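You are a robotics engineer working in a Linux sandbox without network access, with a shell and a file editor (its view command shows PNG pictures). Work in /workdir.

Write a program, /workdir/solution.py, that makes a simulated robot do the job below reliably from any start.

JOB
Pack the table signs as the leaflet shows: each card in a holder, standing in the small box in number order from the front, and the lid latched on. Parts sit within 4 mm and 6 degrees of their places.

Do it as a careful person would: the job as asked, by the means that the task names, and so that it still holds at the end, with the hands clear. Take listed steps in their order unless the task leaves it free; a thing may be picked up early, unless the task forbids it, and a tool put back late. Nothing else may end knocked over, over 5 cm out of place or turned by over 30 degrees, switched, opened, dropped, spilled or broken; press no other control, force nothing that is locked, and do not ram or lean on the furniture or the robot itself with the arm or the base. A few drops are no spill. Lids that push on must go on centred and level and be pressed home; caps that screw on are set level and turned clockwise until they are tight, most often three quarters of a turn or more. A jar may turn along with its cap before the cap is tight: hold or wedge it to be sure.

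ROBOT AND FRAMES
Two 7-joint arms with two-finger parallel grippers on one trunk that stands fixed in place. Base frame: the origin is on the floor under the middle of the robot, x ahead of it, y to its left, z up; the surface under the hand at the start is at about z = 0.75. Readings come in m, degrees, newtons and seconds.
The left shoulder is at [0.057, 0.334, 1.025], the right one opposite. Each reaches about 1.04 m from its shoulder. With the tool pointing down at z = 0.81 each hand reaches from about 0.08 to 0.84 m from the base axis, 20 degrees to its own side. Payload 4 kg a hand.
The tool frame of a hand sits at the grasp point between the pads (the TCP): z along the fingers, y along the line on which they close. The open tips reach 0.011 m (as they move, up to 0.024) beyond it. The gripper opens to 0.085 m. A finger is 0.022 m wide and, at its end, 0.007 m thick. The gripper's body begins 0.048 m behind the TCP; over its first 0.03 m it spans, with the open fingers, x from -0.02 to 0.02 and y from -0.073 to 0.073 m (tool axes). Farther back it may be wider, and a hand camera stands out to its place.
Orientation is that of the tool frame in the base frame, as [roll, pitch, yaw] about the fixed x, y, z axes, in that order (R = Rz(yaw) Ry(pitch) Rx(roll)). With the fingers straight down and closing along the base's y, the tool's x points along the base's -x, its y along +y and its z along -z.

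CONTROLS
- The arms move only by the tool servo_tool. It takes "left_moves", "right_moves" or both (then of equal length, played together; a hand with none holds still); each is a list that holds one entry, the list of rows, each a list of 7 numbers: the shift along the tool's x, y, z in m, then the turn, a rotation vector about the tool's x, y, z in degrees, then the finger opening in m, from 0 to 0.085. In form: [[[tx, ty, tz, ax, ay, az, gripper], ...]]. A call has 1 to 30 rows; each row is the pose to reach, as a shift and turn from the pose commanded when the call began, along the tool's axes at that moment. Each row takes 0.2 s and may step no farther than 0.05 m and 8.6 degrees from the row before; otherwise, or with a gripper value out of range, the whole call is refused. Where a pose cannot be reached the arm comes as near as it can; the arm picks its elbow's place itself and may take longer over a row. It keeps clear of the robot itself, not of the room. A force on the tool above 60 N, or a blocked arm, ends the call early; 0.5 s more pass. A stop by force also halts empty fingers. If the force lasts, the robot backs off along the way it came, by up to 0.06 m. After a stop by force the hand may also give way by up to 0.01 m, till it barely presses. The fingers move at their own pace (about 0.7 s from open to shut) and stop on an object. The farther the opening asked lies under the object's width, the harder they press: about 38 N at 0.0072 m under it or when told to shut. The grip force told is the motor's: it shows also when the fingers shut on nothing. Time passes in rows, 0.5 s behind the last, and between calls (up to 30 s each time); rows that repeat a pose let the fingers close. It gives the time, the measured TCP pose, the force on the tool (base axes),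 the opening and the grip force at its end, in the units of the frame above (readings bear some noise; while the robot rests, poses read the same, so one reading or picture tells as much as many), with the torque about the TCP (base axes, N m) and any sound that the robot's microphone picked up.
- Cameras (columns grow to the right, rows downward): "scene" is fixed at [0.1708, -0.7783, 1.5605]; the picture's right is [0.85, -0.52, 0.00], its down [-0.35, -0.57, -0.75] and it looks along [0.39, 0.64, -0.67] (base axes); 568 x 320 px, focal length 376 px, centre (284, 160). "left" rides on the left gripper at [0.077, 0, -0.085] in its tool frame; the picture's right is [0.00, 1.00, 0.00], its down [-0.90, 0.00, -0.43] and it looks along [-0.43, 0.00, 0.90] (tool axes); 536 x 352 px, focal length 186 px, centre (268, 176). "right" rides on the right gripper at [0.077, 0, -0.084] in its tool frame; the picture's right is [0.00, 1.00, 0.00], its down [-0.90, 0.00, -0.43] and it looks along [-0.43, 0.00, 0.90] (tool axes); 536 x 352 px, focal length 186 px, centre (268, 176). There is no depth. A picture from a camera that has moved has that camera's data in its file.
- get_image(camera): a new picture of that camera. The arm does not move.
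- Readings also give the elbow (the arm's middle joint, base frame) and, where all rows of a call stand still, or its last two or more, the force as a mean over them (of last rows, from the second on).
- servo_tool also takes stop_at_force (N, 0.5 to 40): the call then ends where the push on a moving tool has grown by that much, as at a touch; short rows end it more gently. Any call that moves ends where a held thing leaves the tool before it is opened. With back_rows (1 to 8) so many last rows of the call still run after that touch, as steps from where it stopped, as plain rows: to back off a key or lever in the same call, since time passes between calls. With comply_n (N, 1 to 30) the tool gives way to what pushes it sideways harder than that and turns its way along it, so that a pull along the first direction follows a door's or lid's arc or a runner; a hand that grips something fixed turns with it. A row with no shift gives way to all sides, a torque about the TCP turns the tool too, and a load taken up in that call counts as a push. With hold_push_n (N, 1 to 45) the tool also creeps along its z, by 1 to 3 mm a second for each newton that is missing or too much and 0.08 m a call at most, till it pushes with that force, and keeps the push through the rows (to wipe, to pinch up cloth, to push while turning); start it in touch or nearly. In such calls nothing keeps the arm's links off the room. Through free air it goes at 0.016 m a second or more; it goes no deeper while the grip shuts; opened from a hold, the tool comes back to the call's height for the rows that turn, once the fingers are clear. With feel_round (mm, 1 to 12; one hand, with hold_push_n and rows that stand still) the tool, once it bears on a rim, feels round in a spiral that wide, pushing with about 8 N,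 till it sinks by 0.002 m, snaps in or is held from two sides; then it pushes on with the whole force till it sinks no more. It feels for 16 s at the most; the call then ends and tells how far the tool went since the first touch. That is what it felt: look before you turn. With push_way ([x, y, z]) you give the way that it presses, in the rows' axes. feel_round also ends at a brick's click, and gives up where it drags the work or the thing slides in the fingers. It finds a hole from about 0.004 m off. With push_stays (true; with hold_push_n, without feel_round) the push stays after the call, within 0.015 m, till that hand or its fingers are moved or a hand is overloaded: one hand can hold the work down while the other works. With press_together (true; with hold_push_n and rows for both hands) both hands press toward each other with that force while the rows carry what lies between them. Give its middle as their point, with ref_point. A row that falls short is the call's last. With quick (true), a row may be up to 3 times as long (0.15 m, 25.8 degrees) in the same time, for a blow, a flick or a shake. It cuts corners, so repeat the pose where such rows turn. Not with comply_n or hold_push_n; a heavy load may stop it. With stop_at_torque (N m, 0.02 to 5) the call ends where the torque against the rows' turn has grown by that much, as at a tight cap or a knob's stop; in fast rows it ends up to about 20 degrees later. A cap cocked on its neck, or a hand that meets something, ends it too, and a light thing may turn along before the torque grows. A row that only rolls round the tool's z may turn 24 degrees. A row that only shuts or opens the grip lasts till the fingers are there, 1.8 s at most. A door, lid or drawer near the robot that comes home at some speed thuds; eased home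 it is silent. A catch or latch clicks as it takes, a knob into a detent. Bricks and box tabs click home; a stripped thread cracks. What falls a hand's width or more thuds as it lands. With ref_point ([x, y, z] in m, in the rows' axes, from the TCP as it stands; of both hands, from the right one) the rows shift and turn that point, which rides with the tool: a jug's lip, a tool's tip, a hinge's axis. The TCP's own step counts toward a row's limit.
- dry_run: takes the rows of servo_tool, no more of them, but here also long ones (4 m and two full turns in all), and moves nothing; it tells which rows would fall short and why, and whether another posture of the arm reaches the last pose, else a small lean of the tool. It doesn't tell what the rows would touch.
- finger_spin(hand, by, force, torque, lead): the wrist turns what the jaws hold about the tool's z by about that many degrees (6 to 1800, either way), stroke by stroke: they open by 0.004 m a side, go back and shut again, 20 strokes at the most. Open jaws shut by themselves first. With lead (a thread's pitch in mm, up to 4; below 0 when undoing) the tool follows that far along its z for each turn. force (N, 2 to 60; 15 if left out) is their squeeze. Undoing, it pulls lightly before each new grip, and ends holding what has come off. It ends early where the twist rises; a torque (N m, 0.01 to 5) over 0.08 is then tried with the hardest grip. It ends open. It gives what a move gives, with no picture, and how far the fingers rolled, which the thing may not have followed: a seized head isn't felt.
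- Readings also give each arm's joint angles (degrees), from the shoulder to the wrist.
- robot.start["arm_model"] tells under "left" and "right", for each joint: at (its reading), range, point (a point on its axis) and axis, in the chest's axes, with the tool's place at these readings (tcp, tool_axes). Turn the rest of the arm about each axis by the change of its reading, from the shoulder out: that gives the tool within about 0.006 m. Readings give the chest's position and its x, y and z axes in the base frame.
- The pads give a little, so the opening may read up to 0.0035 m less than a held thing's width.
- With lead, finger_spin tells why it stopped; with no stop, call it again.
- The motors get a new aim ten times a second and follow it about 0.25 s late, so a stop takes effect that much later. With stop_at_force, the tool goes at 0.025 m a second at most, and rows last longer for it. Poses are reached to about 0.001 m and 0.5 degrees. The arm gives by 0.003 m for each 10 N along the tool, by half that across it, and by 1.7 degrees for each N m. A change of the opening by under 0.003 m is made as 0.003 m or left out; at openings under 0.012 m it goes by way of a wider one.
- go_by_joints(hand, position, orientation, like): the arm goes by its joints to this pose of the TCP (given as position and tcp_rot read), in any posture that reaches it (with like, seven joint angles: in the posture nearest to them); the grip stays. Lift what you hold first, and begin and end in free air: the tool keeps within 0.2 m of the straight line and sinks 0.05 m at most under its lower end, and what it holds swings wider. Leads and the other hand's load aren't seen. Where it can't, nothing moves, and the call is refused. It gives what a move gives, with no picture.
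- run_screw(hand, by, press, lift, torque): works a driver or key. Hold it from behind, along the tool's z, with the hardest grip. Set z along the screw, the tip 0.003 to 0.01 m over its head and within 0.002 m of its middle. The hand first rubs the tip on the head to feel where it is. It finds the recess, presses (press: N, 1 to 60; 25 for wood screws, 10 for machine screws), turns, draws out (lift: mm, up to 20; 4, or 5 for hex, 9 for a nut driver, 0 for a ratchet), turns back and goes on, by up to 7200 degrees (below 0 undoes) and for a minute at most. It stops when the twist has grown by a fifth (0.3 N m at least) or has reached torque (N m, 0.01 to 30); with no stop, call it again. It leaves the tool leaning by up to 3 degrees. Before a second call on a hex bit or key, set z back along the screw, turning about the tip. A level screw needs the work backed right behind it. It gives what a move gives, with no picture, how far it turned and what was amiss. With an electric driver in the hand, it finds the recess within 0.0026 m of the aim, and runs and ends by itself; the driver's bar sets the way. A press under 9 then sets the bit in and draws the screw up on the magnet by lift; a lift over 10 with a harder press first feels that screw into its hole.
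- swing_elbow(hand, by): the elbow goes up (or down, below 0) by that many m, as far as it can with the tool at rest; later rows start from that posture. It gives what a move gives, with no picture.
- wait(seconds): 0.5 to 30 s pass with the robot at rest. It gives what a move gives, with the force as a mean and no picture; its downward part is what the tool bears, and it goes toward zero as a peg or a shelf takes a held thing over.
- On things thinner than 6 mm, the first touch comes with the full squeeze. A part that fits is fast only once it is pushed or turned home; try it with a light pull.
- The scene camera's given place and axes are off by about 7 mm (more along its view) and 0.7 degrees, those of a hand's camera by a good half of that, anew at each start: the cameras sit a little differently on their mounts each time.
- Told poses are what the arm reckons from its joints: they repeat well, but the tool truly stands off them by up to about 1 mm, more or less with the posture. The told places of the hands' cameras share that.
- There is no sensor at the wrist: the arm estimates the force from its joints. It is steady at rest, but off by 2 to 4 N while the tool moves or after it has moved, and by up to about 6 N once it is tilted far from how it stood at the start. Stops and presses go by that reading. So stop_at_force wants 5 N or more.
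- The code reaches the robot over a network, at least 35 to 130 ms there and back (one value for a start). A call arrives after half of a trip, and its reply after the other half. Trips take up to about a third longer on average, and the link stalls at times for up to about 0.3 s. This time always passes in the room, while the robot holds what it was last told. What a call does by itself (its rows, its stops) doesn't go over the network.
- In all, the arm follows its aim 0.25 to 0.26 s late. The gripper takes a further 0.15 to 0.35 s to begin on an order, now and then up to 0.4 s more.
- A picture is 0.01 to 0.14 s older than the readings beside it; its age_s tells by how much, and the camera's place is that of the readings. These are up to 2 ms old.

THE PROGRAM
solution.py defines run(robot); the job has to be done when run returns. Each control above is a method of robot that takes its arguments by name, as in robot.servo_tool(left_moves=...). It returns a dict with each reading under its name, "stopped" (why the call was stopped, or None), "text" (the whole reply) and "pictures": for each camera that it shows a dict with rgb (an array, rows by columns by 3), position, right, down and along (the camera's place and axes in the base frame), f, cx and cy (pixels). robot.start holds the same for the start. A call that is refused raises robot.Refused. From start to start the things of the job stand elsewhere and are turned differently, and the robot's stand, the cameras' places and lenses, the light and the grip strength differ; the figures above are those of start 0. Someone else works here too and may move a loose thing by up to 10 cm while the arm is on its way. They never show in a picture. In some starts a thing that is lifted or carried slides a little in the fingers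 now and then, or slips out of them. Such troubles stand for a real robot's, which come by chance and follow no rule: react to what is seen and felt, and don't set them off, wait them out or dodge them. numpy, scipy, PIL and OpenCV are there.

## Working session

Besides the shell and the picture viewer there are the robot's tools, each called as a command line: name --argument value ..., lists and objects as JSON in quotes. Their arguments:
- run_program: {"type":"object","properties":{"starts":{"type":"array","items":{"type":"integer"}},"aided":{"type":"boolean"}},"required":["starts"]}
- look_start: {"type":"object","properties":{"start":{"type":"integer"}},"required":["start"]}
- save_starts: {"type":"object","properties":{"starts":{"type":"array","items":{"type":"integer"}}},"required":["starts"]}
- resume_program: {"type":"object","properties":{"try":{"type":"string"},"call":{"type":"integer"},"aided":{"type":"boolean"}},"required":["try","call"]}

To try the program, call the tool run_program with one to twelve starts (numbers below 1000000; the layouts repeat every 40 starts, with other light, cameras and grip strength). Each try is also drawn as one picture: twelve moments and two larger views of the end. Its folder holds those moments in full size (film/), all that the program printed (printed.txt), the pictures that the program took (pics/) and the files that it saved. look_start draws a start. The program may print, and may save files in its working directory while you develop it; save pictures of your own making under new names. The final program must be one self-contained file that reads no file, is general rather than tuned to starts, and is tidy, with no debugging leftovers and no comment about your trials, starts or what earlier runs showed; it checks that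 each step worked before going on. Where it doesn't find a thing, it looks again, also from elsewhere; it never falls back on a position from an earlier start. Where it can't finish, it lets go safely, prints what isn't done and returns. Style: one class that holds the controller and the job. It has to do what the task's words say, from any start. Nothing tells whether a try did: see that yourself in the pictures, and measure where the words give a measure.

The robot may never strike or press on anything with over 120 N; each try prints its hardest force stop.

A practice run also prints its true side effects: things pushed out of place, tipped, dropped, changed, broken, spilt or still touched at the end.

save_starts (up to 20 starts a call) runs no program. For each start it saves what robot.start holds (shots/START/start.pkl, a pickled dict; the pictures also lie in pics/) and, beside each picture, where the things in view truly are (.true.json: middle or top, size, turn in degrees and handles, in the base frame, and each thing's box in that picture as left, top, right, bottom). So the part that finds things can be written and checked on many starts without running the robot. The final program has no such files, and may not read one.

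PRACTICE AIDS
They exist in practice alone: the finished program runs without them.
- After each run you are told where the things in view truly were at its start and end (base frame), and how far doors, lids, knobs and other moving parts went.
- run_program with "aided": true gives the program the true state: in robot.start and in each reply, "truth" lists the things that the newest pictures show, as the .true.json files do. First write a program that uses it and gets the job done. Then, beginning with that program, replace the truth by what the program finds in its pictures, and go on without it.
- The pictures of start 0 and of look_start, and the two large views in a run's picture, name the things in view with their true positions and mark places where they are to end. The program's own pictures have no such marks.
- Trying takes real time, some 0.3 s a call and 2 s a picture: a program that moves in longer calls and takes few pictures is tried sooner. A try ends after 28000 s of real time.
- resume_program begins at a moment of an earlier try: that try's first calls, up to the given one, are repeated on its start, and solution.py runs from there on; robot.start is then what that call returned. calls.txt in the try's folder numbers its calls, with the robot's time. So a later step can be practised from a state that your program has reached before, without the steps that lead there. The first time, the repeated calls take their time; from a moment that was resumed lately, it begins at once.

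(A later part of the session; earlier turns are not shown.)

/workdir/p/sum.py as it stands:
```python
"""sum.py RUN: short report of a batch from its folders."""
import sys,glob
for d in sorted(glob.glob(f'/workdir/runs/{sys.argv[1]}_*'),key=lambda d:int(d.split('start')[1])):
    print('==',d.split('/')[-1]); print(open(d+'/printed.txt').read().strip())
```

View /workdir/v/a.png

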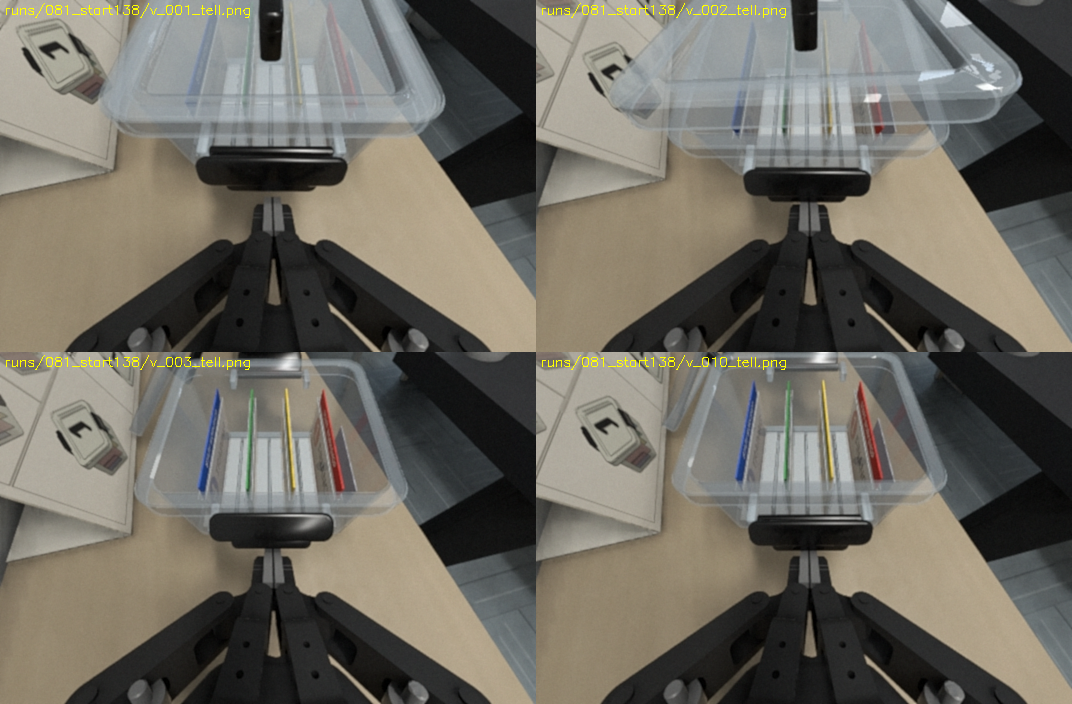

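```bash
cd /workdir; grep -n "def \|^class " src/main.py; cat src/x13.py; cat src/r.py; cat mk.sh; cat rs.py
```

```text
39:def shift(x=0.0, y=0.0, z=0.0):
45:def turn(axes, degrees):
51:def nudges(steps):
60:def offset(pose, reference):
66:def apart(pose, other):
70:def yaw_of(pose):
74:def level(pose, z):
78:def facing(pose, heading):
83:def tool(heading=0.0, lean=0.0):
88:def pinch(height, lean, along=0.0):
93:def attitude(pose):
101:def from_attitude(values):
105:def reckon(arm, joints):
115:def stretch(hand, pose):
120:def reaches(hand, *poses):
124:def strain(hand, pose):
136:def within_reach(hand, pose):
143:def gripper_balls(opening):
153:def clearance(balls, blocks, *poses):
167:def edges(*lines, mirror="", spacing=15.0):
182:def placed(model, pose):
230:def outline(camera, corners, shape, zoom=1):
237:def finger_mask(mount, gap, shape):
249:def view_of(rgb, camera, clear):
253:def shade(view, kind):
267:def without(view, model, poses):
278:def slopes(view, kind, blur):
287:def responses(view, model, poses, kind, blur):
300:def score(views, model, poses, kind, blur):
306:def match(views, model, pose, kind="pale"):
312:def first(entry):
316:def best(fits):
320:def refine(views, model, pose, spread, kind="pale", samples=1500, rounds=12, prior=0.002):
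334:def sift(views, model, middle, steps, kind, count):
348:def search(views, model, middle, span, turns, kind="pale", count=3):
356:def search_askew(views, model, middle, span, turns, heading=0, kind="pale"):
372:def locate(views, model, guess, least, name, kind="pale", fine=(3, 3, 4, 0, 0, 1.5)):
380:def calibrate(rgb):
389:def latch_angle(view, box, hand):
395:    def darkness(angle):
401:def require(condition, trouble):
406:class Packer:
409:    def __init__(self, robot):
434:    def note(self, reply):
439:    def pose(self, hand):
442:    def gap(self, hand):
445:    def force(self, hand):
448:    def look(self, hand):
458:    def path(self, hand, poses, step):
471:    def play(self, paths, pressing=False, **options):
493:    def settle(self, hand, goal, stopped, pressing):
505:    def move(self, hand, *poses, step=40, **options):
508:    def fingers(self, hand, opening):
512:    def rise(self, hand, height, **options):
516:    def travel(self, hand, pose, opening=OPEN):
527:    def home(self, hand):
539:    def park(self, hand):
544:    def grasp(self, hand, thing, width, slack=0):
555:    def carried(self, hand):
558:    def release(self, hand, opening, back):
563:    def approach(self, hand, *poses, step=12):
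570:    def carry(self, hand, *poses, step=30, **options):
574:    def set_down(self, hand, place):
579:    def put_back(self, hand):
587:    def seat(self, hand, place):
600:    def survey(self):
624:    def missing(self):
628:    def unexplained(self, views):
633:    def add_holders(self, views, candidates):
635:        def has_room(holder):
647:    def find_holders(self):
660:    def fallen_holders(self, views):
669:    def leans(self, holder):
673:    def find_box(self, views):
676:    def inspect(self, hand):
689:    def seated(self):
692:    def obstacles(self):
701:    def lane(self):
706:    def free_spot(self, hand, grip, retake=True):
721:    def plan_rescue(self, thing, grips, width):
734:    def rescue(self, thing, plan, width, model=None, aside=0):
748:    def bay(self, colour):
751:    def bay_entry(self, colour):
756:    def reaches_bay(self, hand, colour, grip):
761:    def holder_way(holder, grip, roll):
767:    def plan_holder(self, holder, colour):
784:    def take_holder(self, colour):
802:    def holder_grips(holder):
811:    def lift_holder(self, hand, guess, grip, roll):
827:    def glide(self, hand):
832:        def free(pose):
839:    def put_aside(self, hand):
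849:    def enter_bay(self, hand, colour):
864:    def fill_bay(self, colour):
876:    def check_bays(self):
885:    def bay_filled(self, colour):
891:    def mouth(self, hand, colour):
895:    def reaches_mouth(self, hand, colour, grip):
899:    def showing(self, hand):
904:    def see_flat(self, hand, colour, guess):
912:    def rub(self, hand, opening, poses):
926:    def plan_stroke(self, start, end, leans):
937:    def drag_card(self, start, end):
942:    def rake(self, card):
956:    def turn_card(self, flat, twist):
966:    def edge_grip(card):
970:    def plan_edge(self, flat):
983:    def take_flat_card(self, colour, flat):
1012:    def find_card(self, colour):
1021:    def lay_down(self, hand):
1031:    def take_askew_card(self, colour, card):
1046:    def take_card(self, colour):
1076:    def measure_card(self, hand, colour):
1088:    def hand_over(self, giver):
1101:    def insert_card(self, colour):
1127:    def card_seated(self, colour):
1136:    def beside(self, hand, y, z):
1141:    def under_latch(angle, radius):
1146:    def see_latch(self, hand):
1154:    def latch_raised(self, hand):
1158:    def set_latch(self, hand):
1167:    def raise_latch(self, hand):
1177:    def lid_seat(self):
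1180:    def find_lid(self):
1191:    def take_lid(self):
1206:    def put_lid_on(self):
1221:    def lid_seated(self):
1232:    def latches_shut(self):
1236:    def shut_latches(self):
1238:        def both(points):
1259:    def persist(self, done, act, *what):
1278:    def steps(self):
1288:    def run(self):
1304:def run(robot):
class X(Dev):
    def tell(self):
        self.look("left")
        T = self.state["truth"]
        now = {t["name"][:9]: np.r_[np.multiply(t["centre"], 1000), t.get("yaw") or 0] for t in T if "lid w" in t["name"] or "table card" in t["name"] or "small clear" in t["name"]}
        old, self.was = getattr(self, "was", now), now
        box = now["small cle"] - old["small cle"]
        rel = max(np.abs(now[k] - old[k] - box)[:3].max() for k in now if k in old)
        ang = [next((round(t["now"]) for t in T if h + " latch" in t["name"]), -1) for h in SIDE]
        self.truebox = shift(*now["small cle"][:2], TABLE) @ turn("z", now["small cle"][3] + 90)
        return f"{ang[0]}/{ang[1]}" + (f"<{box[0]:.0f},{box[1]:.0f},{box[2]:.0f};{rel:.0f}>" if np.abs(box[:3]).max() > 1.2 or rel > 1.2 else "")
    def both(self, points):
        return self.play({hand: [self.beside(hand, *point) for point in points] for hand in SIDE}, pressing=True)
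    def reopen(self):
        self.both([(125, 92), (135, 95), (140, 108), (130, 114), (116, 112), (113, 106), (113, 103), (114, 100), (116, 98), (119, 96), (122, 93), (125, 90), (127, 86), (128, 82), (130, 90), (150, 100), (165, 85), (155, 72), (140, 60), (130, 54)])
        s = self.tell(); self.box = self.truebox
        return s
    def run(self):
        self.covered = True
        for h in SIDE: self.aim[h] = self.beside(h, 130, 54)
        self.tell()
        pts = [self.under_latch(angle, 29.5) for angle in range(105, 40, -5)] + [(122, 88.5), (120, 90), (118, 91.5), (116, 92.5)]
        for rep in range(8):
            out = []
            for part in (pts[:9], pts[9:11], pts[11:13], pts[13:14], pts[14:15], pts[15:16], pts[16:]):
                self.both(part); out.append(self.tell())
            print(*out, "open", self.reopen())

RESUME = dict(call=281, mount={'right': [[0.005499, -0.902429, -0.430804, 78.086453], [0.999982, 0.005978, 0.000243, 2.730763], [0.002356, -0.430798, 0.902445, -82.599078], [0.0, 0.0, 0.0, 1.0]], 'left': [[-0.000334, -0.902569, -0.430545, 80.103333], [0.999991, 0.001555, -0.004035, -2.702673], [0.004311, -0.430542, 0.90256, -90.491845], [0.0, 0.0, 0.0, 1.0]]}, box=[[0.967567, 0.252614, 0.0, 608.485733], [-0.252614, 0.967567, 0.0, -97.896905], [0.0, 0.0, 1.0, 749.780254], [0.0, 0.0, 0.0, 1.0]], slots={'blue': [[0.005853, -0.999983, 0.0, 61.821698], [0.999983, 0.005853, 0.0, 0.175999], [0.0, 0.0, 1.0, 4.0], [0.0, 0.0, 0.0, 1.0]], 'red': [[-0.002943, -0.999996, 0.0, -61.966111], [0.999996, -0.002943, 0.0, -1.5e-05], [0.0, 0.0, 1.0, 4.0], [0.0, 0.0, 0.0, 1.0]], 'yellow': [[-0.00681, -0.999977, 0.0, -20.925856], [0.999977, -0.00681, 0.0, 0.555957], [0.0, 0.0, 1.0, 4.0], [0.0, 0.0, 0.0, 1.0]], 'green': [[0.007187, -0.999974, 0.0, 20.162968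], [0.999974, 0.007187, 0.0, 0.030005], [0.0, 0.0, 1.0, 4.0], [0.0, 0.0, 0.0, 1.0]]}, held={}, cards={})
ONLY = ()
cd /workdir; cat src/main.py src/dev.py $@ > solution.py; (cd /tmp; python -c "import sys; sys.path.insert(0,'/workdir'); import solution") && echo built; date
"""rs.py RUN CALL [ONLY colours]: writes src/r.py with what the program knew at that call."""
import sys, glob, pickle
sys.path.insert(0, 'src')
from main import shift, turn, BAYS
run, call = sys.argv[1], int(sys.argv[2])
ds = [pickle.load(open(f, 'rb')) for f in sorted(glob.glob(f'runs/{run}/v_*.pkl'))]
mount = {d['hand']: d['mount'].round(6).tolist() for d in ds}
past = [d for d in ds if d['call'] <= call] or ds[:1]
d = past[-1]
last = {t['name'].split()[0]: t for e in past for t in e['truth'] or [] if 'table card' in t['name']}
cards = {k: shift(t['centre'][0] * 1000, t['centre'][1] * 1000, 756) @ turn('z', t['yaw']) for k, t in last.items() if t['tilt'] < 9 and abs(t['centre'][2] - .791) < .0015 and abs(t['yaw']) < 45}
L = lambda m: {k: v.round(6).tolist() for k, v in m.items()}
open('src/r.py', 'w').write(f"\nRESUME = dict(call={call}, mount={mount}, box={None if d['box'] is None else d['box'].round(6).tolist()}, slots={L(d['slots'])}, held={L(d['held'])}, cards={L(cards)})\nONLY = {tuple(sys.argv[3:])}\n")
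print(d['tag'], d['call'], list(d['slots']), list(d['held']), list(cards))
```

```bash
cd /workdir; sed -n 1,38p src/main.py; sed -n 406,600p src/main.py
```

```text
"""Packs the four table signs into the small box in number order and latches the lid on.

Lengths are in millimetres, angles in degrees, and poses are 4 x 4 matrices in the base frame. A thing's frame lies
in the middle of its foot, z up. Things are found by fitting models of their edges to the hand cameras' pictures.
"""
from contextlib import suppress
from itertools import cycle, product, takewhile
from types import SimpleNamespace

import cv2
import numpy as np
from numpy.linalg import inv, norm
from scipy.spatial import ConvexHull
from scipy.spatial.transform import Rotation

SIDE = {"left": 1, "right": -1}
OTHER = {"left": "right", "right": "left"}
TABLE = 750.0
CLEAR = 925.0  # a hand travels with its TCP at least this high
OPEN = 85.0
TIP = 24.0  # how far the shut fingers reach beyond the TCP
REACH = (303.0, 722.0)  # from the shoulder to the wrist
POSTURE = (0, 8, 0, 92, 0, 55, 0)  # the joint angles from which an arm works
FOCAL, CENTRE = 186.2, (267.5, 175.5)
ATTEMPTS = 10

BAYS = {"red": -61.5, "yellow": -20.5, "green": 20.5, "blue": 61.5}  # cards 1 to 4, from the front of the box
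CARD_GRIPS = (  # for a fallen card: cost, then height, lean and place along it of the fingertips
    (0, 48, 25, -45), (8, 48, 0, -55), (10, 56, 20, -50), (15, 56, 0, -55), (25, 63, 0, -55), (20, 30, 40, -60),
    (20, 18, 50, -60), (20, 18, 65, -58), (20, 54, 45, -54), (30, 52, 70, -54), (30, 50, 90, -54), (30, 35, 90, -54))
VIEWPOINTS = (  # place, heading and lean of the left hand; the right one mirrors them
    ((505, 350, 1060, 0, 22), (505, 130, 1060, 0, 35)), ((570, 330, 1050, -20, 30), (540, 130, 1020, -15, 25)),
    ((500, 400, 1045, -60, 35), (520, 170, 1020, -40, 35)))


# Geometry


class Packer:
    """The controller and the job. A step that goes wrong raises RuntimeError and is tried again after a new look."""

    def __init__(self, robot):
        self.robot = robot
        self.state = dict(robot.start)
        self.mount = {hand: calibrate(robot.start["pictures"][hand]["rgb"]) for hand in SIDE}
        self.aim = {hand: self.pose(hand) for hand in SIDE}
        self.opening = dict.fromkeys(SIDE, OPEN)
        self.held = {}  # for a hand that holds something, that thing's pose in the tool frame
        self.origin = {}  # and where that thing was taken
        self.cramped = set()  # the hands whose arm fell short in its present posture
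        self.clicks = 0
        self.attempt = 0  # at the present step
        self.headroom = 0  # extra height while something that has fallen may stick up
        self.viewpoints = cycle(VIEWPOINTS)
        self.overview = []
        self.inspection = {}  # views into the box since the hands last moved
        self.box = None
        self.covered = False  # whether the lid is known to sit on the box
        self.edge = None  # the table's front edge, x pointing onto the table
        self.holders = []
        self.cards = {}  # the cards that stand in the rack
        self.slots = {}  # the holders that stand in their bays, in the box's frame
        self.latches = {}  # how far the latch on each hand's side stands open

    # Readings and motion

    def note(self, reply):
        self.state.update(reply)
        self.clicks += reply["text"].count("click")
        return reply

    def pose(self, hand):
        return shift(*np.multiply(self.state[hand + "_position"], 1000)) @ turn("xyz", self.state[hand + "_tcp_rot"])

    def gap(self, hand):
        return self.state[hand + "_finger_gap"] * 1000

    def force(self, hand):
        return np.array(self.state[hand + "_force"])

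    def look(self, hand):
        """A picture taken with the hand at rest."""
        for _ in range(3):
            before = self.pose(hand)
            rgb = self.note(self.robot.get_image(camera=hand))["pictures"][hand]["rgb"]
            if norm(offset(self.pose(hand), before) * (1, 1, 1, 3, 3, 3)) < 0.8:
                break
        clear = finger_mask(self.mount[hand], self.gap(hand), rgb.shape[:2])
        return view_of(rgb, self.pose(hand) @ self.mount[hand], clear)

    def path(self, hand, poses, step):
        """Poses, one for each row, that lead from the hand's aim through the given ones."""
        rows = [self.aim[hand]]
        for pose in poses:
            start, end = attitude(rows[-1]), attitude(pose)
            count = int(max(norm((end - start)[:3]) / step, norm((end - start)[3:]) / 6)) + 1
            for count in range(count, 4 * count + 4):
                leg = [within_reach(hand, from_attitude(values)) for values in np.linspace(start, end, count + 1)[1:]]
                if max(map(apart, rows[-1:] + leg, leg)) < 48:
                    break
            rows += leg
        return rows[1:]

    def play(self, paths, pressing=False, **options):
        """Runs hands through paths of equal length; False if a touch that was to be expected ended them."""
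        for row in range(0, max(map(len, paths.values())), 30):
            moves = {}
            for hand, poses in paths.items():
                steps = np.array([offset(pose, self.aim[hand]) for pose in poses[row:row + 30]])
                rows = np.c_[steps[:, :3] / 1000, steps[:, 3:], np.full(len(steps), self.opening[hand] / 1000)]
                moves[hand + "_moves"] = [rows.tolist()]
            self.inspection = {}
            stopped = self.note(self.robot.servo_tool(**moves, **options))["stopped"]
            for hand, poses in paths.items():
                self.settle(hand, poses[row:row + 30][-1], stopped, pressing)
            for hand in list(self.held):
                if self.gap(hand) < 0.6:
                    del self.held[hand]
                    self.opening[hand], self.headroom = 14, 45
                    raise RuntimeError(f"the {hand} hand lost what it held")
            if stopped:
                require(pressing or "stop_at_force" in options, stopped)
                return False
        return True

    def settle(self, hand, goal, stopped, pressing):
        """Keeps track of the pose commanded, from which the next call's rows count."""
        if not (stopped or pressing) and apart(self.pose(hand), goal) > 3:
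            self.note(self.robot.wait(seconds=0.5))
        miss = offset(self.pose(hand), goal)
        pressing = pressing or norm(self.force(hand)) > 10
        share = 1.0 if stopped else 0.0 if pressing else 1.0 if norm(miss[:3]) > 3 else 0.3
        self.aim[hand] = goal @ nudges([miss * share])[0]
        if not (stopped or pressing) and norm(miss[:3]) > 20:
            self.cramped.add(hand)
            raise RuntimeError(f"the {hand} arm fell short")

    def move(self, hand, *poses, step=40, **options):
        return self.play({hand: self.path(hand, poses, step)}, **options)

    def fingers(self, hand, opening):
        self.opening[hand] = opening
        self.play({hand: [self.aim[hand]]}, pressing=True)

    def rise(self, hand, height, **options):
        if self.aim[hand][2, 3] < height - 10:
            self.move(hand, shift(z=height - self.aim[hand][2, 3]) @ self.aim[hand], step=30, **options)

    def travel(self, hand, pose, opening=OPEN):
        """Goes up, across and down to pose, or as near to it as the hand reaches."""
        height = CLEAR + self.headroom + 20 * (hand in self.held)
        self.rise(hand, height - 15, pressing=hand in self.cramped)
        swing, lift, *_, wrist, _ = self.state[hand + "_joint angles"]
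        if hand in self.cramped or abs(swing) > 110 or lift < -3 or wrist < -45:
            self.home(hand)
        if hand not in self.held:
            self.opening[hand] = opening
        self.move(hand, *(shift(z=max(0, height - end[2, 3])) @ end for end in (self.aim[hand], pose)), pose)

    def home(self, hand):
        """Brings the arm into its working posture, in short hops of the joints."""
        self.rise(hand, 1040, pressing=True)
        for joints in np.linspace(self.state[hand + "_joint angles"], POSTURE, 5)[1:]:
            pose = reckon(self.robot.start["arm_model"][hand], joints)
            angles = Rotation.from_matrix(pose[:3, :3]).as_euler("xyz", degrees=True)
            with suppress(self.robot.Refused):
                self.note(self.robot.go_by_joints(hand=hand, position=(pose[:3, 3] / 1000).tolist(),
                                                  orientation=angles.tolist(), like=joints.tolist()))
        self.aim[hand] = self.pose(hand)
        self.cramped.discard(hand)

    def park(self, hand):
        pose = shift(440, 490 * SIDE[hand], 1010) @ tool(-30 * SIDE[hand], 10)
        if apart(self.aim[hand], pose) > 5:
            self.travel(hand, pose)

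    def grasp(self, hand, thing, width, slack=0):
        """Shuts the fingers on a thing of this width that stands at this pose; one that is cocked reads wider."""
        self.fingers(hand, 0)
        if not 0.9 * width - 0.6 < self.gap(hand) < 1.1 * width + 0.6 + slack:
            self.fingers(hand, width + 12)
            self.move(hand, self.aim[hand] @ shift(z=-40), step=15)
            raise RuntimeError(f"the {hand} hand did not get a proper grip")
        self.origin[hand] = thing
        self.held[hand] = inv(self.pose(hand)) @ thing
        self.held[hand][1, 3] *= abs(self.held[hand][1, 1]) < 0.5  # the fingers centre what they hold upright

    def carried(self, hand):
        return self.pose(hand) @ self.held[hand]

    def release(self, hand, opening, back):
        del self.held[hand]
        self.fingers(hand, opening)
        self.move(hand, self.aim[hand] @ shift(z=-back), step=15)

    def approach(self, hand, *poses, step=12):
        """Goes on gently; on a touch it backs off and the step has failed."""
        start = self.aim[hand]
        if not self.move(hand, *poses, step=step, stop_at_force=10):
            self.move(hand, start, step=15)
            raise RuntimeError(f"something is in the way of the {hand} hand")

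    def carry(self, hand, *poses, step=30, **options):
        """Moves the held thing through these poses."""
        return self.move(hand, *(pose @ inv(self.held[hand]) for pose in poses), step=step, **options)

    def set_down(self, hand, place):
        """Lowers the held thing till it touches; tells how far over its place it then should be."""
        self.carry(hand, shift(z=-10) @ place, step=5, stop_at_force=6)
        return (self.carried(hand) - place)[2, 3]

    def put_back(self, hand):
        """Lowers the held thing where it was taken, till it touches, and leaves it there."""
        place = self.origin[hand]
        self.park(OTHER[hand])
        self.travel(hand, shift(z=40) @ place @ inv(self.held[hand]))
        self.set_down(hand, shift(z=TABLE - place[2, 3]) @ place)
        self.release(hand, self.gap(hand) + 12, 40)

    def seat(self, hand, place):
        """Sets the held thing into a snug place, feeling round if it lands on an edge; True if it went in."""
        height = self.set_down(hand, place)
        if not 7 < height < 19:
            return height <= 7
        self.move(hand, shift(z=4) @ self.aim[hand])
        self.play({hand: [self.aim[hand]] * 3}, pressing=True, hold_push_n=8, feel_round=6,
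                  push_way=(-self.aim[hand][2, :3]).tolist())
        self.aim[hand] = self.pose(hand)
        return (self.carried(hand) - place)[2, 3] < height - 6

    # Looking

    def survey(self):
```

```bash
cd /workdir; sed -n 1125,1310p src/main.py; cat src/dev.py
```

```text
            self.carry(hand, shift(z=50) @ mouth, step=15)

    def card_seated(self, colour):
        views = self.inspect(min(SIDE, key=lambda hand: apart(self.aim[hand], self.box)))
        self.find_box(views)
        seat = self.box @ self.slots[colour] @ shift(z=4)
        card, quality = refine(views, CARD_TOP, seat, (6, 4, 20, 0, 8, 2), colour)
        return quality > 0.35 and offset(card, seat)[2] < 6

    # Lid and latches

    def beside(self, hand, y, z):
        """The shut fingers on their side of the box, pointing in and down, with their tips at y and z."""
        return self.box @ shift(0, y * SIDE[hand], z) @ tool(-90 * SIDE[hand], 50) @ shift(-11, 0, -TIP)

    @staticmethod
    def under_latch(angle, radius):
        """Where fingertips (y, z) carry a latch that stands open by angle."""
        angle = np.radians(angle + 8.3)
        return 102.1 + radius * np.sin(angle), 69.5 + radius * np.cos(angle)

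    def see_latch(self, hand):
        self.travel(hand, self.beside(hand, 185, 115), opening=0)
        view = self.look(hand)
        box = locate([view], SHUT_BOX if self.covered else BOX, self.box, 0.3, "box", fine=(3, 3, 0, 0, 0, 1.5))
        require(apart(box, self.box) < 10, "the box has been moved")
        self.latches[hand] = latch_angle(view, self.box, hand)
        return self.latches[hand]

    def latch_raised(self, hand):
        self.find_box(self.inspect(hand))
        return 36 < self.see_latch(hand) < 100

    def set_latch(self, hand):
        """Brings a latch to where it is clear of the lid and can be pushed shut."""
        if self.latches[hand] >= 100:
            return self.raise_latch(hand)
        inside, outside = (self.box @ shift(0, y * SIDE[hand], 98) @ tool(-90 * SIDE[hand]) @ shift(z=-TIP)
                           for y in (70, 118))
        self.travel(hand, shift(z=25) @ inside, opening=0)
        self.approach(hand, inside, outside, step=5)

    def raise_latch(self, hand):
        """Swings a hanging latch up on the fingertips."""
        start = self.beside(hand, *self.under_latch(158, 28))
        self.move(hand, shift(z=-12) @ start @ shift(z=-45), shift(z=-12) @ start, step=12, stop_at_force=12)
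        require(apart(self.aim[hand], start) < 22, f"something is in the way of the {hand} hand")
        arc = [self.beside(hand, *self.under_latch(angle, np.interp(angle, (110, 145), (29.5, 28))))
               for angle in range(158, 70, -4)]
        self.play({hand: [shift(z=-8) @ start, shift(z=-4) @ start] + arc}, pressing=True)
        self.move(hand, shift(z=-4) @ arc[-1] @ shift(z=-12), self.beside(hand, 185, 115), step=12)

    def lid_seat(self):
        return self.box @ SEAT

    def find_lid(self):
        """The lid, flat on the table or else askew on or against the box."""
        fits = search(self.overview, LID, shift(600, -380, TABLE), (250, 300), 90)
        if best(fits)[1] < 0.6:
            views = self.overview + self.inspect("right")
            fits += search_askew(views, LID, self.box @ shift(0, -30, 70), (70, 100, 30), (25, 25, 90))
            fits += search_askew(views, LID, self.box @ shift(0, -170), (110, 70, 3), (45, 45, 90))
        lid, quality = best(fits)
        require(quality > 0.4, "the lid is not to be seen")
        return lid

    def take_lid(self):
        guess = facing(self.find_lid(), 30)
        over = shift(z=45) @ self.lid_seat()
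        lean = next((lean for lean in (0, 8, 16) if reaches("right", over @ pinch(11, lean))), 24)
        grip = pinch(11 + lean / 6, lean)
        self.travel("right", guess @ shift(z=110) @ grip)
        lid = locate([self.look("right")], LID, guess, 0.5, "lid")
        require(apart(lid, guess) < 15, "the lid has been moved")
        self.fingers("right", 40)
        self.approach("right", lid @ shift(z=45) @ grip, lid @ grip, step=15)
        self.grasp("right", lid, 15.6)
        aside = shift(-30, -25) @ lid
        self.carry("right", shift(z=12) @ lid, shift(z=25) @ aside, shift(z=135) @ aside, step=20)
        self.carry("right", shift(*aside[:2, 3], TABLE + 135) @ turn("z", yaw_of(self.lid_seat())))

    def put_lid_on(self):
        self.park("left")
        if not self.held:
            self.take_lid()
        self.carry("right", shift(z=45) @ self.lid_seat())
        view, guess = self.look("right"), self.carried("right")
        self.find_box([view])
        lid, quality = refine([view], LID, guess, (12, 2, 12, 0, 8, 1), samples=4000)
        require(quality > 0.45, "the lid is not to be seen in the hand")
        slid = offset(lid, guess) * (1, 0, 1, 0, 1, 0)
        self.held["right"] = self.held["right"] @ nudges([slid * (np.abs(slid) > (5, 0, 2, 0, 2, 0))])[0]
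        self.carry("right", shift(z=35) @ self.lid_seat())
        self.seat("right", self.lid_seat())
        self.release("right", 40, 45)

    def lid_seated(self):
        """A lid that lies level at the height of its seat is in it, and so shows where the box stands."""
        views = self.inspect("right")
        rough, _ = refine(views, LID, level(self.lid_seat(), TABLE + 83), (25, 25, 0, 0, 0, 8), samples=4000)
        lid, quality = refine(views, LID, rough, (6, 6, 16, 6, 6, 2), samples=5000)
        self.covered = (min(quality, match(views, HANDLE, lid)) > 0.44
                        and abs(lid[2, 3] - TABLE - 82) < 5 and lid[2, 2] > np.cos(np.radians(3)))
        if self.covered:
            self.box = level(lid @ inv(SEAT), TABLE)
        return self.covered

    def latches_shut(self):
        require(self.lid_seated(), "the lid does not sit on the box")
        return max(self.see_latch(hand) for hand in ("right", "left")) < (26 if self.clicks >= 2 else 10)

    def shut_latches(self):
        """Both hands push at once, so that the box stays where it is."""
        def both(points):
            return self.play({hand: [self.beside(hand, *point) for point in points] for hand in SIDE}, pressing=True)

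        for hand in SIDE:
            if self.latches[hand] >= 100:
                self.raise_latch(hand)
        both([(170, 90), (155, 72), (140, 60), (130, 54), (130, 54)])
        both([self.under_latch(angle, 29.5) for angle in range(105, 40, -5)]
             + [(122, 88.5), (120, 90), (118, 91.5), (116, 92.5)])
        rest = {hand: self.force(hand) for hand in SIDE}
        self.clicks = 0
        for y in range(114, 80, -2):
            if not both([(y + 1, 94), (y, 94)]) or self.clicks >= 2:
                break
            if max(norm(self.force(hand) - rest[hand]) for hand in SIDE) > 46:
                break
        self.play({hand: [shift(*self.box[:2, 1] * SIDE[hand] * back) @ self.aim[hand] for back in range(4, 41, 4)]
                   for hand in SIDE}, pressing=True)

    # The job

    def persist(self, done, act, *what):
        """Acts until the check passes; a new attempt begins with a new look over the table."""
        lost = not self.overview
        for self.attempt in range(ATTEMPTS):
            try:
                if lost:
                    self.survey()
                if self.held or not done(*what):
                    act(*what)
                    lost = not self.held
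                    if self.held or not done(*what):
                        continue
                self.headroom = 0
                return True
            except (RuntimeError, self.robot.Refused) as trouble:
                print(f"Trouble: {trouble}.")
                lost = True
        return False

    def steps(self):
        for colour in ("blue", "red", "yellow", "green"):
            yield f"the holder for the {colour} card is not in its bay", self.bay_filled, self.fill_bay, colour
        for colour in BAYS:
            yield f"the {colour} card is not in its holder", self.card_seated, self.insert_card, colour
        for hand in SIDE:
            yield f"the {hand} latch is not raised", self.latch_raised, self.set_latch, hand
        yield "the lid is not on", self.lid_seated, self.put_lid_on
        yield "the lid is not latched", self.latches_shut, self.shut_latches

    def run(self):
        for hand in SIDE:
            self.home(hand)
        for missing, *step in self.steps():
            if not self.persist(*step):
                print(f"Not done: {missing}, nor is what comes after that.")
                break
        else:
            print("The signs are packed and the lid is latched.")
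        for finish, hand in [(self.put_back, hand) for hand in self.held] + [(self.park, hand) for hand in SIDE]:
            try:
                finish(hand)
            except (RuntimeError, self.robot.Refused) as trouble:
                print(f"Trouble: {trouble}.")


def run(robot):
    Packer(robot).run()


# ---- development only
import pickle, sys
np.set_printoptions(precision=1, suppress=True, linewidth=170)
LOG = open("log.txt", "w", buffering=1)
JOINTS = open("joints.txt", "w", buffering=1)
def caller(skip=("look", "note", "play", "move", "carry", "travel", "fingers", "<listcomp>", "<genexpr>", "locate", "inspect", "find_box", "refine", "logged", "settle", "missed", "both", "rise", "check_bays", "path")):
    f = sys._getframe(2)
    while f.f_code.co_name in skip: f = f.f_back
    return f.f_code.co_name
def as_frame(t): return shift(t["centre"][0] * 1000, t["centre"][1] * 1000, t["foot_top_z"][0] * 1000) @ turn("z", t["yaw"])
plain_refine = refine
def logged(views, model, pose, spread, kind="pale", **kw):
    fit, q = plain_refine(views, model, pose, spread, kind, **kw)
    if sys._getframe(1).f_code.co_name in ("search", "calibrate", "search_askew", "<listcomp>", "<genexpr>") or tuple(spread[:2]) == (25, 25): return fit, q
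    name = next((k for k, v in globals().items() if v is model and k.isupper()), "?")
    key = {"BOX": "small clear", "LID": "lid with", "HOLDER": "holder", "HOLDER_SIDE": "holder", "HOLDER_OUTLINE": "holder", "SHUT_BOX": "small clear"}.get(name, kind + " table")
    if name == "HOLDER" and q < 0.15: return fit, q
    ts = [t for t in getattr(views[-1], "truth", None) or [] if key in t["name"]]
    s = f"{getattr(views[-1], 'number', 0):3d} {caller():13s} {name:9s} {kind:6s} q {q:.2f} step {offset(fit, pose)}"
    if ts:
        mid = fit @ shift(z={"BOX": 47, "SHUT_BOX": 47, "LID": 19, "HOLDER": 31, "HOLDER_SIDE": 31, "HOLDER_OUTLINE": 31}.get(name, 35))
        t = min(ts, key=lambda t: norm(np.multiply(t["centre"], 1000) - mid[:3, 3]))
        s += f" err {mid[:3, :3].T @ (mid[:3, 3] - np.multiply(t['centre'], 1000))} yaw {(yaw_of(fit) - t['yaw'] + 45) % 90 - 45:.1f} tilt {t['tilt']}"
    print(s, file=LOG)
    return fit, q
refine = logged
plain_latch = latch_angle
def latch_angle(view, box, hand):
    a = plain_latch(view, box, hand)
    print(f"{view.number:3d} latch {hand} {a} true", [t.get("now") for t in view.truth or [] if hand + " latch" in t["name"]], file=LOG)
    return a
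class Dev(Packer):
    def __init__(self, robot):
        self.count = self.calls = 0
        if "RESUME" in globals():
            global calibrate
            calibrate = lambda hand: np.array(RESUME["mount"][hand])
            robot.start["pictures"] = {h: {"rgb": h} for h in SIDE}
            super().__init__(robot)
            self.calls = RESUME["call"]
            self.box = np.array(RESUME["box"])
            self.slots = {k: np.array(v) for k, v in RESUME["slots"].items()}; self.origin = {h: shift(560, 60, TABLE) for h in SIDE}
            self.cards = {k: np.array(v) for k, v in RESUME["cards"].items()}
            self.held = {k: np.array(v) for k, v in RESUME["held"].items() if 0.6 < self.gap(k) < 17}
            self.opening = {h: 0 if h in self.held else min(OPEN, max(0, self.gap(h))) for h in SIDE}
            return
        super().__init__(robot)
        for hand in SIDE: cv2.imwrite(f"v_000_{hand}.png", robot.start["pictures"][hand]["rgb"][..., ::-1])
    def note(self, reply):
        self.calls += 1
        print(self.calls, caller(), *[np.round(reply[h + "_joint angles"]).astype(int) for h in SIDE if h + "_joint angles" in reply], file=JOINTS)
        heard = [l for l in reply["text"].split("\n") if l.startswith("heard")]
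        if heard or reply.get("stopped"): print(f"    call {self.calls} t {reply['time_s']} {caller()} {heard} {(reply.get('stopped') or '')[:70]}", file=LOG)
        if caller() == "shut_latches" and "left_force" in reply and norm(reply["left_force"]) > 8: print("    push", self.calls, *[np.r_[(inv(self.box) @ np.r_[reply[h + "_force"], 0])[:3], (inv(self.box) @ shift(*np.multiply(reply[h + "_position"], 1000)) @ turn("xyz", reply[h + "_tcp_rot"]) @ (11, 0, TIP, 1))[1:3]] for h in SIDE], file=LOG)
        if any("thud" in l for l in heard): print("  thud", caller(), "call", self.calls)
        return super().note(reply)
    def settle(self, hand, goal, stopped, pressing):
        try: super().settle(hand, goal, stopped, pressing)
        finally: self.missed(hand, goal, stopped, pressing)
    def missed(self, hand, goal, stopped, pressing):
        miss = offset(self.pose(hand), goal)
        if not (stopped or pressing) and caller() != "rub" and norm(miss[:3]) > 3: print("  MISS", caller(), hand, miss, attitude(goal), np.round(self.state[hand + "_joint angles"]), "call", self.calls)
    def set_down(self, hand, place):
        height = super().set_down(hand, place)
        print("    set down", offset(self.pose(hand) @ self.held[hand], place), file=LOG)
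        if height > 7: print("  high touch", caller(), round(height, 1), "call", self.calls)
        return height
    def look(self, hand):
        view = super().look(hand)
        self.count += 1
        tag = caller()
        view.truth, view.number = self.state.get("truth"), self.count
        cv2.imwrite(f"v_{self.count:03d}_{tag}.png", view.rgb[..., ::-1].astype(np.uint8))
        pickle.dump(dict(hand=hand, tag=tag, call=self.calls, truth=view.truth, mount=self.mount[hand], box=self.box, slots=dict(self.slots), poses={h: self.pose(h) for h in SIDE}, gaps={h: self.gap(h) for h in SIDE}, held=dict(self.held)), open(f"v_{self.count:03d}_{tag}.pkl", "wb"))
        return view
    def survey(self):
        print(f"SURVEY call {self.calls} t {self.state['time_s']} picture {self.count + 1}", file=LOG)
        if self.calls > 5: print(f"  (call {self.calls}, picture {self.count})")
        super().survey()
    def rescue(self, thing, plan, *a, **k):
        print("  rescue", (inv(self.box) @ thing @ (0, 0, 31, 1))[:3], Rotation.from_matrix(thing[:3, :3]).as_euler("xyz", degrees=True), plan[0], attitude(plan[2]), "call", self.calls, "picture", self.count)
        super().rescue(thing, plan, *a, **k)
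    def find_card(self, colour):
        card, q = super().find_card(colour)
        rel = lambda p: (inv(self.box) @ p)[:3].round().astype(int).tolist()
        ts = [t for v in self.overview + self.inspect("right") for t in v.truth or [] if colour + " table" in t["name"]]
        print(f"  askew {q:.2f}", rel(card @ (0, 0, 35, 1)), round(np.degrees(np.arccos(card[2, 2]))), "true", [(rel(np.r_[np.multiply(t["centre"], 1000), 1]), t["tilt"]) for t in ts[-1:]], "call", self.calls, "picture", self.count)
        return card, q
    def fingers(self, hand, opening):
        super().fingers(hand, opening)
        if opening == 0: print("    shut", hand, round(self.gap(hand), 1), "call", self.calls, file=LOG)
    def see_flat(self, hand, colour, guess):
        flat = super().see_flat(hand, colour, guess)
        print("  flat", hand, flat[:2, 3], round(yaw_of(flat)), "call", self.calls, "picture", self.count, file=LOG)
        return flat
    def plan_edge(self, flat):
        hand, goal = super().plan_edge(flat)
        print("  edge", self.edge[0, 3].round(), "lane", self.lane()[:2, 3], hand, goal[:2, 3], round(yaw_of(goal)), file=LOG)
        return hand, goal
def run(robot):
    d = globals().get('X', Dev)(robot)
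    try: d.run()
    except KeyboardInterrupt: pass
    print("t", d.state["time_s"], "calls", d.calls, "pictures", d.count)
```

```bash
cd /workdir; python p/sum.py 074 2>&1 | cut -c1-220; cat p/j1.py; grep -h -A14 "push" runs/074_start132/log.txt | tail -24 | cut -c1-170
```

```text
== 074_start125
(call 8, picture 0)
Trouble: the holder has been moved.
  (call 26, picture 8)
Trouble: the blue card has been moved.
  (call 194, picture 56)
  askew 0.35 [82, 372, 41] 29 true [([79, 382, 41], 6)] call 208 picture 62
  thud measure_card call 218
Trouble: the left hand lost what it held.
  (call 218, picture 64)
  thud home call 265
Trouble: the right hand lost what it held.
  (call 269, picture 73)
The signs are packed and the lid is latched.
t 788.5 calls 435 pictures 112
== 074_start128
(call 8, picture 0)
  high touch seat 14.3 call 33
  MISS put_aside right [ 0.5 -2.   4.3  0.6  0.1 -0.2] [ 592.3 -194.5  930.   -10.6   -0.1   78.8] [ -2.  36. -32.  86.  28.  57.  42.] call 37
  high touch put_aside 12.3 call 39
  (call 47, picture 11)
Trouble: the right hand lost what it held.
  (call 88, picture 24)
Trouble: stopped in row 1 (right hand): the held thing left the tool; the commanded pose is now the measured one.
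  (call 89, picture 24)
  rescue [-59.1 246.5  13.4] [  95.1    0.8 -123.8] left [555.3  52.1 796.7  -5.1  -0.8  56.1] call 146 picture 42
  (call 166, picture 45)
Trouble: the blue card has been moved.
  (call 273, picture 78)
  askew 0.52 [-37, 377, 40] 7 true [([-36, 377, 41], 6)] call 287 picture 84
  rescue [-36.7 377.   35.9] [-6.8  0.4  8.7] left [527.8 186.3 824.8  -7.  -24.5  10.2] call 287 picture 84
  thud take_lid call 350
Trouble: the right hand lost what it held.
  (call 350, picture 102)
Trouble: stopped in row 1 (right hand): the held thing left the tool; the commanded pose is now the measured one.
  (call 351, picture 102)
The signs are packed and the lid is latched.
t 780.8 calls 420 pictures 120
== 074_start132
(call 8, picture 0)
The signs are packed and the lid is latched.
t 493.0 calls 280 pictures 76
== 074_start133
(call 8, picture 0)
Trouble: the holder has been moved.
  (call 66, picture 18)
Trouble: the blue card has been moved.
  (call 207, picture 57)
  askew 0.56 [-18, 417, 41] 6 true [([-17, 416, 41], 6)] call 221 picture 63
  rescue [-18.1 416.4  37.4] [-6.  -0.4 -5.3] left [623.3 200.2 825.6  -6.2 -25.3  -3.9] call 221 picture 63
The signs are packed and the lid is latched.
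t 636.5 calls 341 pictures 93
== 074_start134
(call 8, picture 0)
  (call 101, picture 25)
The signs are packed and the lid is latched.
t 542.9 calls 314 pictures 86
== 074_start135
(call 8, picture 0)
  high touch put_aside 21.4 call 54
  (call 62, picture 16)
Trouble: the blue card has been moved.
  (call 209, picture 59)
  askew 0.36 [-117, 424, 24] 64 true [([-115, 401, 41], 6)] call 223 picture 65
The signs are packed and the lid is latched.
t 617.6 calls 347 pictures 97
== 074_start136
(call 8, picture 0)
The signs are packed and the lid is latched.
t 600.6 calls 321 pictures 81
== 074_start137
(call 8, picture 0)
The signs are packed and the lid is latched.
t 478.2 calls 276 pictures 76
== 074_start138
(call 9, picture 0)
  (call 101, picture 25)
The signs are packed and the lid is latched.
t 540.2 calls 313 pictures 86
== 074_start139
(call 8, picture 0)
Trouble: the holder has been moved.
  (call 47, picture 13)
  (call 61, picture 19)
  (call 132, picture 37)
The signs are packed and the lid is latched.
t 664.1 calls 342 pictures 98
== 074_start140
(call 8, picture 0)
Trouble: the holder is not where it was seen.
  (call 83, picture 22)
  (call 97, picture 28)
The signs are packed and the lid is latched.
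t 615.1 calls 319 pictures 90
== 074_start141
(call 8, picture 0)
  rescue [-139.5  212.6   32.1] [ 5.5  0.2 93.2] left [552.   25.2 818.9  -5.5  -0.2 -86.8] call 65 picture 18
  (call 83, picture 21)
  (call 136, picture 36)
Trouble: the left hand lost what it held.
  (call 178, picture 49)
  askew 0.45 [44, 459, 49] 34 true [([46, 460, 47], 32)] call 192 picture 55
  rescue [ 43.7 457.   45.3] [-34.5   0.2 -22. ] left [684.7 269.4 796.  -28.2 -51.1  10.7] call 192 picture 55
Trouble: the yellow card is not where it was seen.
  (call 237, picture 64)
  askew 0.56 [55, 407, 41] 5 true [([55, 406, 41], 6)] call 251 picture 70
  rescue [ 55.4 406.3  37. ] [-5.5  0.4 -4.1] left [711.  198.3 828.6   4.5   0.4  -4.1] call 251 picture 70
The signs are packed and the lid is latched.
t 937.8 calls 448 pictures 116
from h import *
for d in sorted(glob.glob('/workdir/runs/07[34]*')):
    ps=[pickle.load(open(p,'rb')) for p in sorted(glob.glob(d+'/v_*.pkl'))]
    ks=[i for i,p in enumerate(ps) if p['tag']=='latch_raised']
    if not ks: continue
    def st(p):
        b=[t for t in p['truth'] if 'small clear' in t['name']]
        if not b: return None
        B=shift(*np.multiply(b[0]['centre'],1000))@turn('z',b[0]['yaw']+90)
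        cs={t['name'][0]:(inv(B)@np.r_[np.multiply(t['centre'],1000),1])[:3] for t in p['truth'] if 'table card' in t['name']}
        return np.r_[B[:3,3],b[0]['yaw']],cs
    ls=[i for i,p in enumerate(ps) if p['tag']=='lid_seated']
    put=[i for i,p in enumerate(ps) if p['tag']=='put_lid_on'][-1]
    marks=[ks[0],ks[-1],min(i for i in ls if i>put),ls[-1]]
    S=[st(ps[i]) for i in marks]
    out=''
    for a,b in zip(S,S[1:]):
        out+=f" | {(b[0]-a[0]).round().astype(int)} {max([np.abs(b[1][k]-a[1][k]).max() for k in a[1] if k in b[1]]+[0]):.0f}"
    print(os.path.basename(d),out,'STOP' if 'passed its limit' in open(d+'/log.txt').read() else '')
    push 257 [  0.8   8.1  -3.3 115.5  92.5] [  -1.2   -6.6   -1.3 -114.    93.5]
    push 258 [  0.8  10.4  -3.4 115.1  92.5] [  -1.6   -8.7   -1.2 -114.    93.5]
    push 259 [ -0.2  12.6  -2.6 114.6  92.6] [  -1.7  -12.1   -1.1 -114.    93.5]
    push 260 [ -0.6  15.5  -1.9 114.2  92.6] [  -2.1  -13.8   -0.9 -113.9   93.5]
    call 261 t 461.0 shut_latches ['heard: click'] 
    push 261 [ -0.9  16.   -1.2 112.8  93.1] [  -0.8  -15.5   -1.4 -113.2   93.2]
    push 262 [ -1.9  18.3  -0.3 112.8  93.1] [  -1.2  -17.9   -1.2 -113.    93.3]
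    push 263 [ -2.5  21.1   0.6 112.6  93.1] [  -2.2  -20.8   -0.7 -113.    93.4]
    call 264 t 464.1 shut_latches ['heard: click'] 
    push 264 [ -2.5  22.6   1.2 111.3  92.9] [  -1.5  -21.7   -0.5 -112.3   93.8]
 74 lid_seated    LID       pale   q 0.69 step [ 0.2  0.  -1.5  0.2  0.3  0.4] err [ 0.3 -0.1  0.5] yaw 0.7 tilt 0
 75 see_latch     SHUT_BOX  pale   q 0.70 step [-0. -0.  0.  0.  0.  0.] err [-0.1 -0.5  0. ] yaw 0.5 tilt 0
 75 latch right -4 true [-0.0]
 76 see_latch     SHUT_BOX  pale   q 0.65 step [ 0.  -0.1  0.   0.   0.  -0.1] err [-1.2 -2.7  0. ] yaw -0.2 tilt 0
 76 latch left 4 true [0.0]
```

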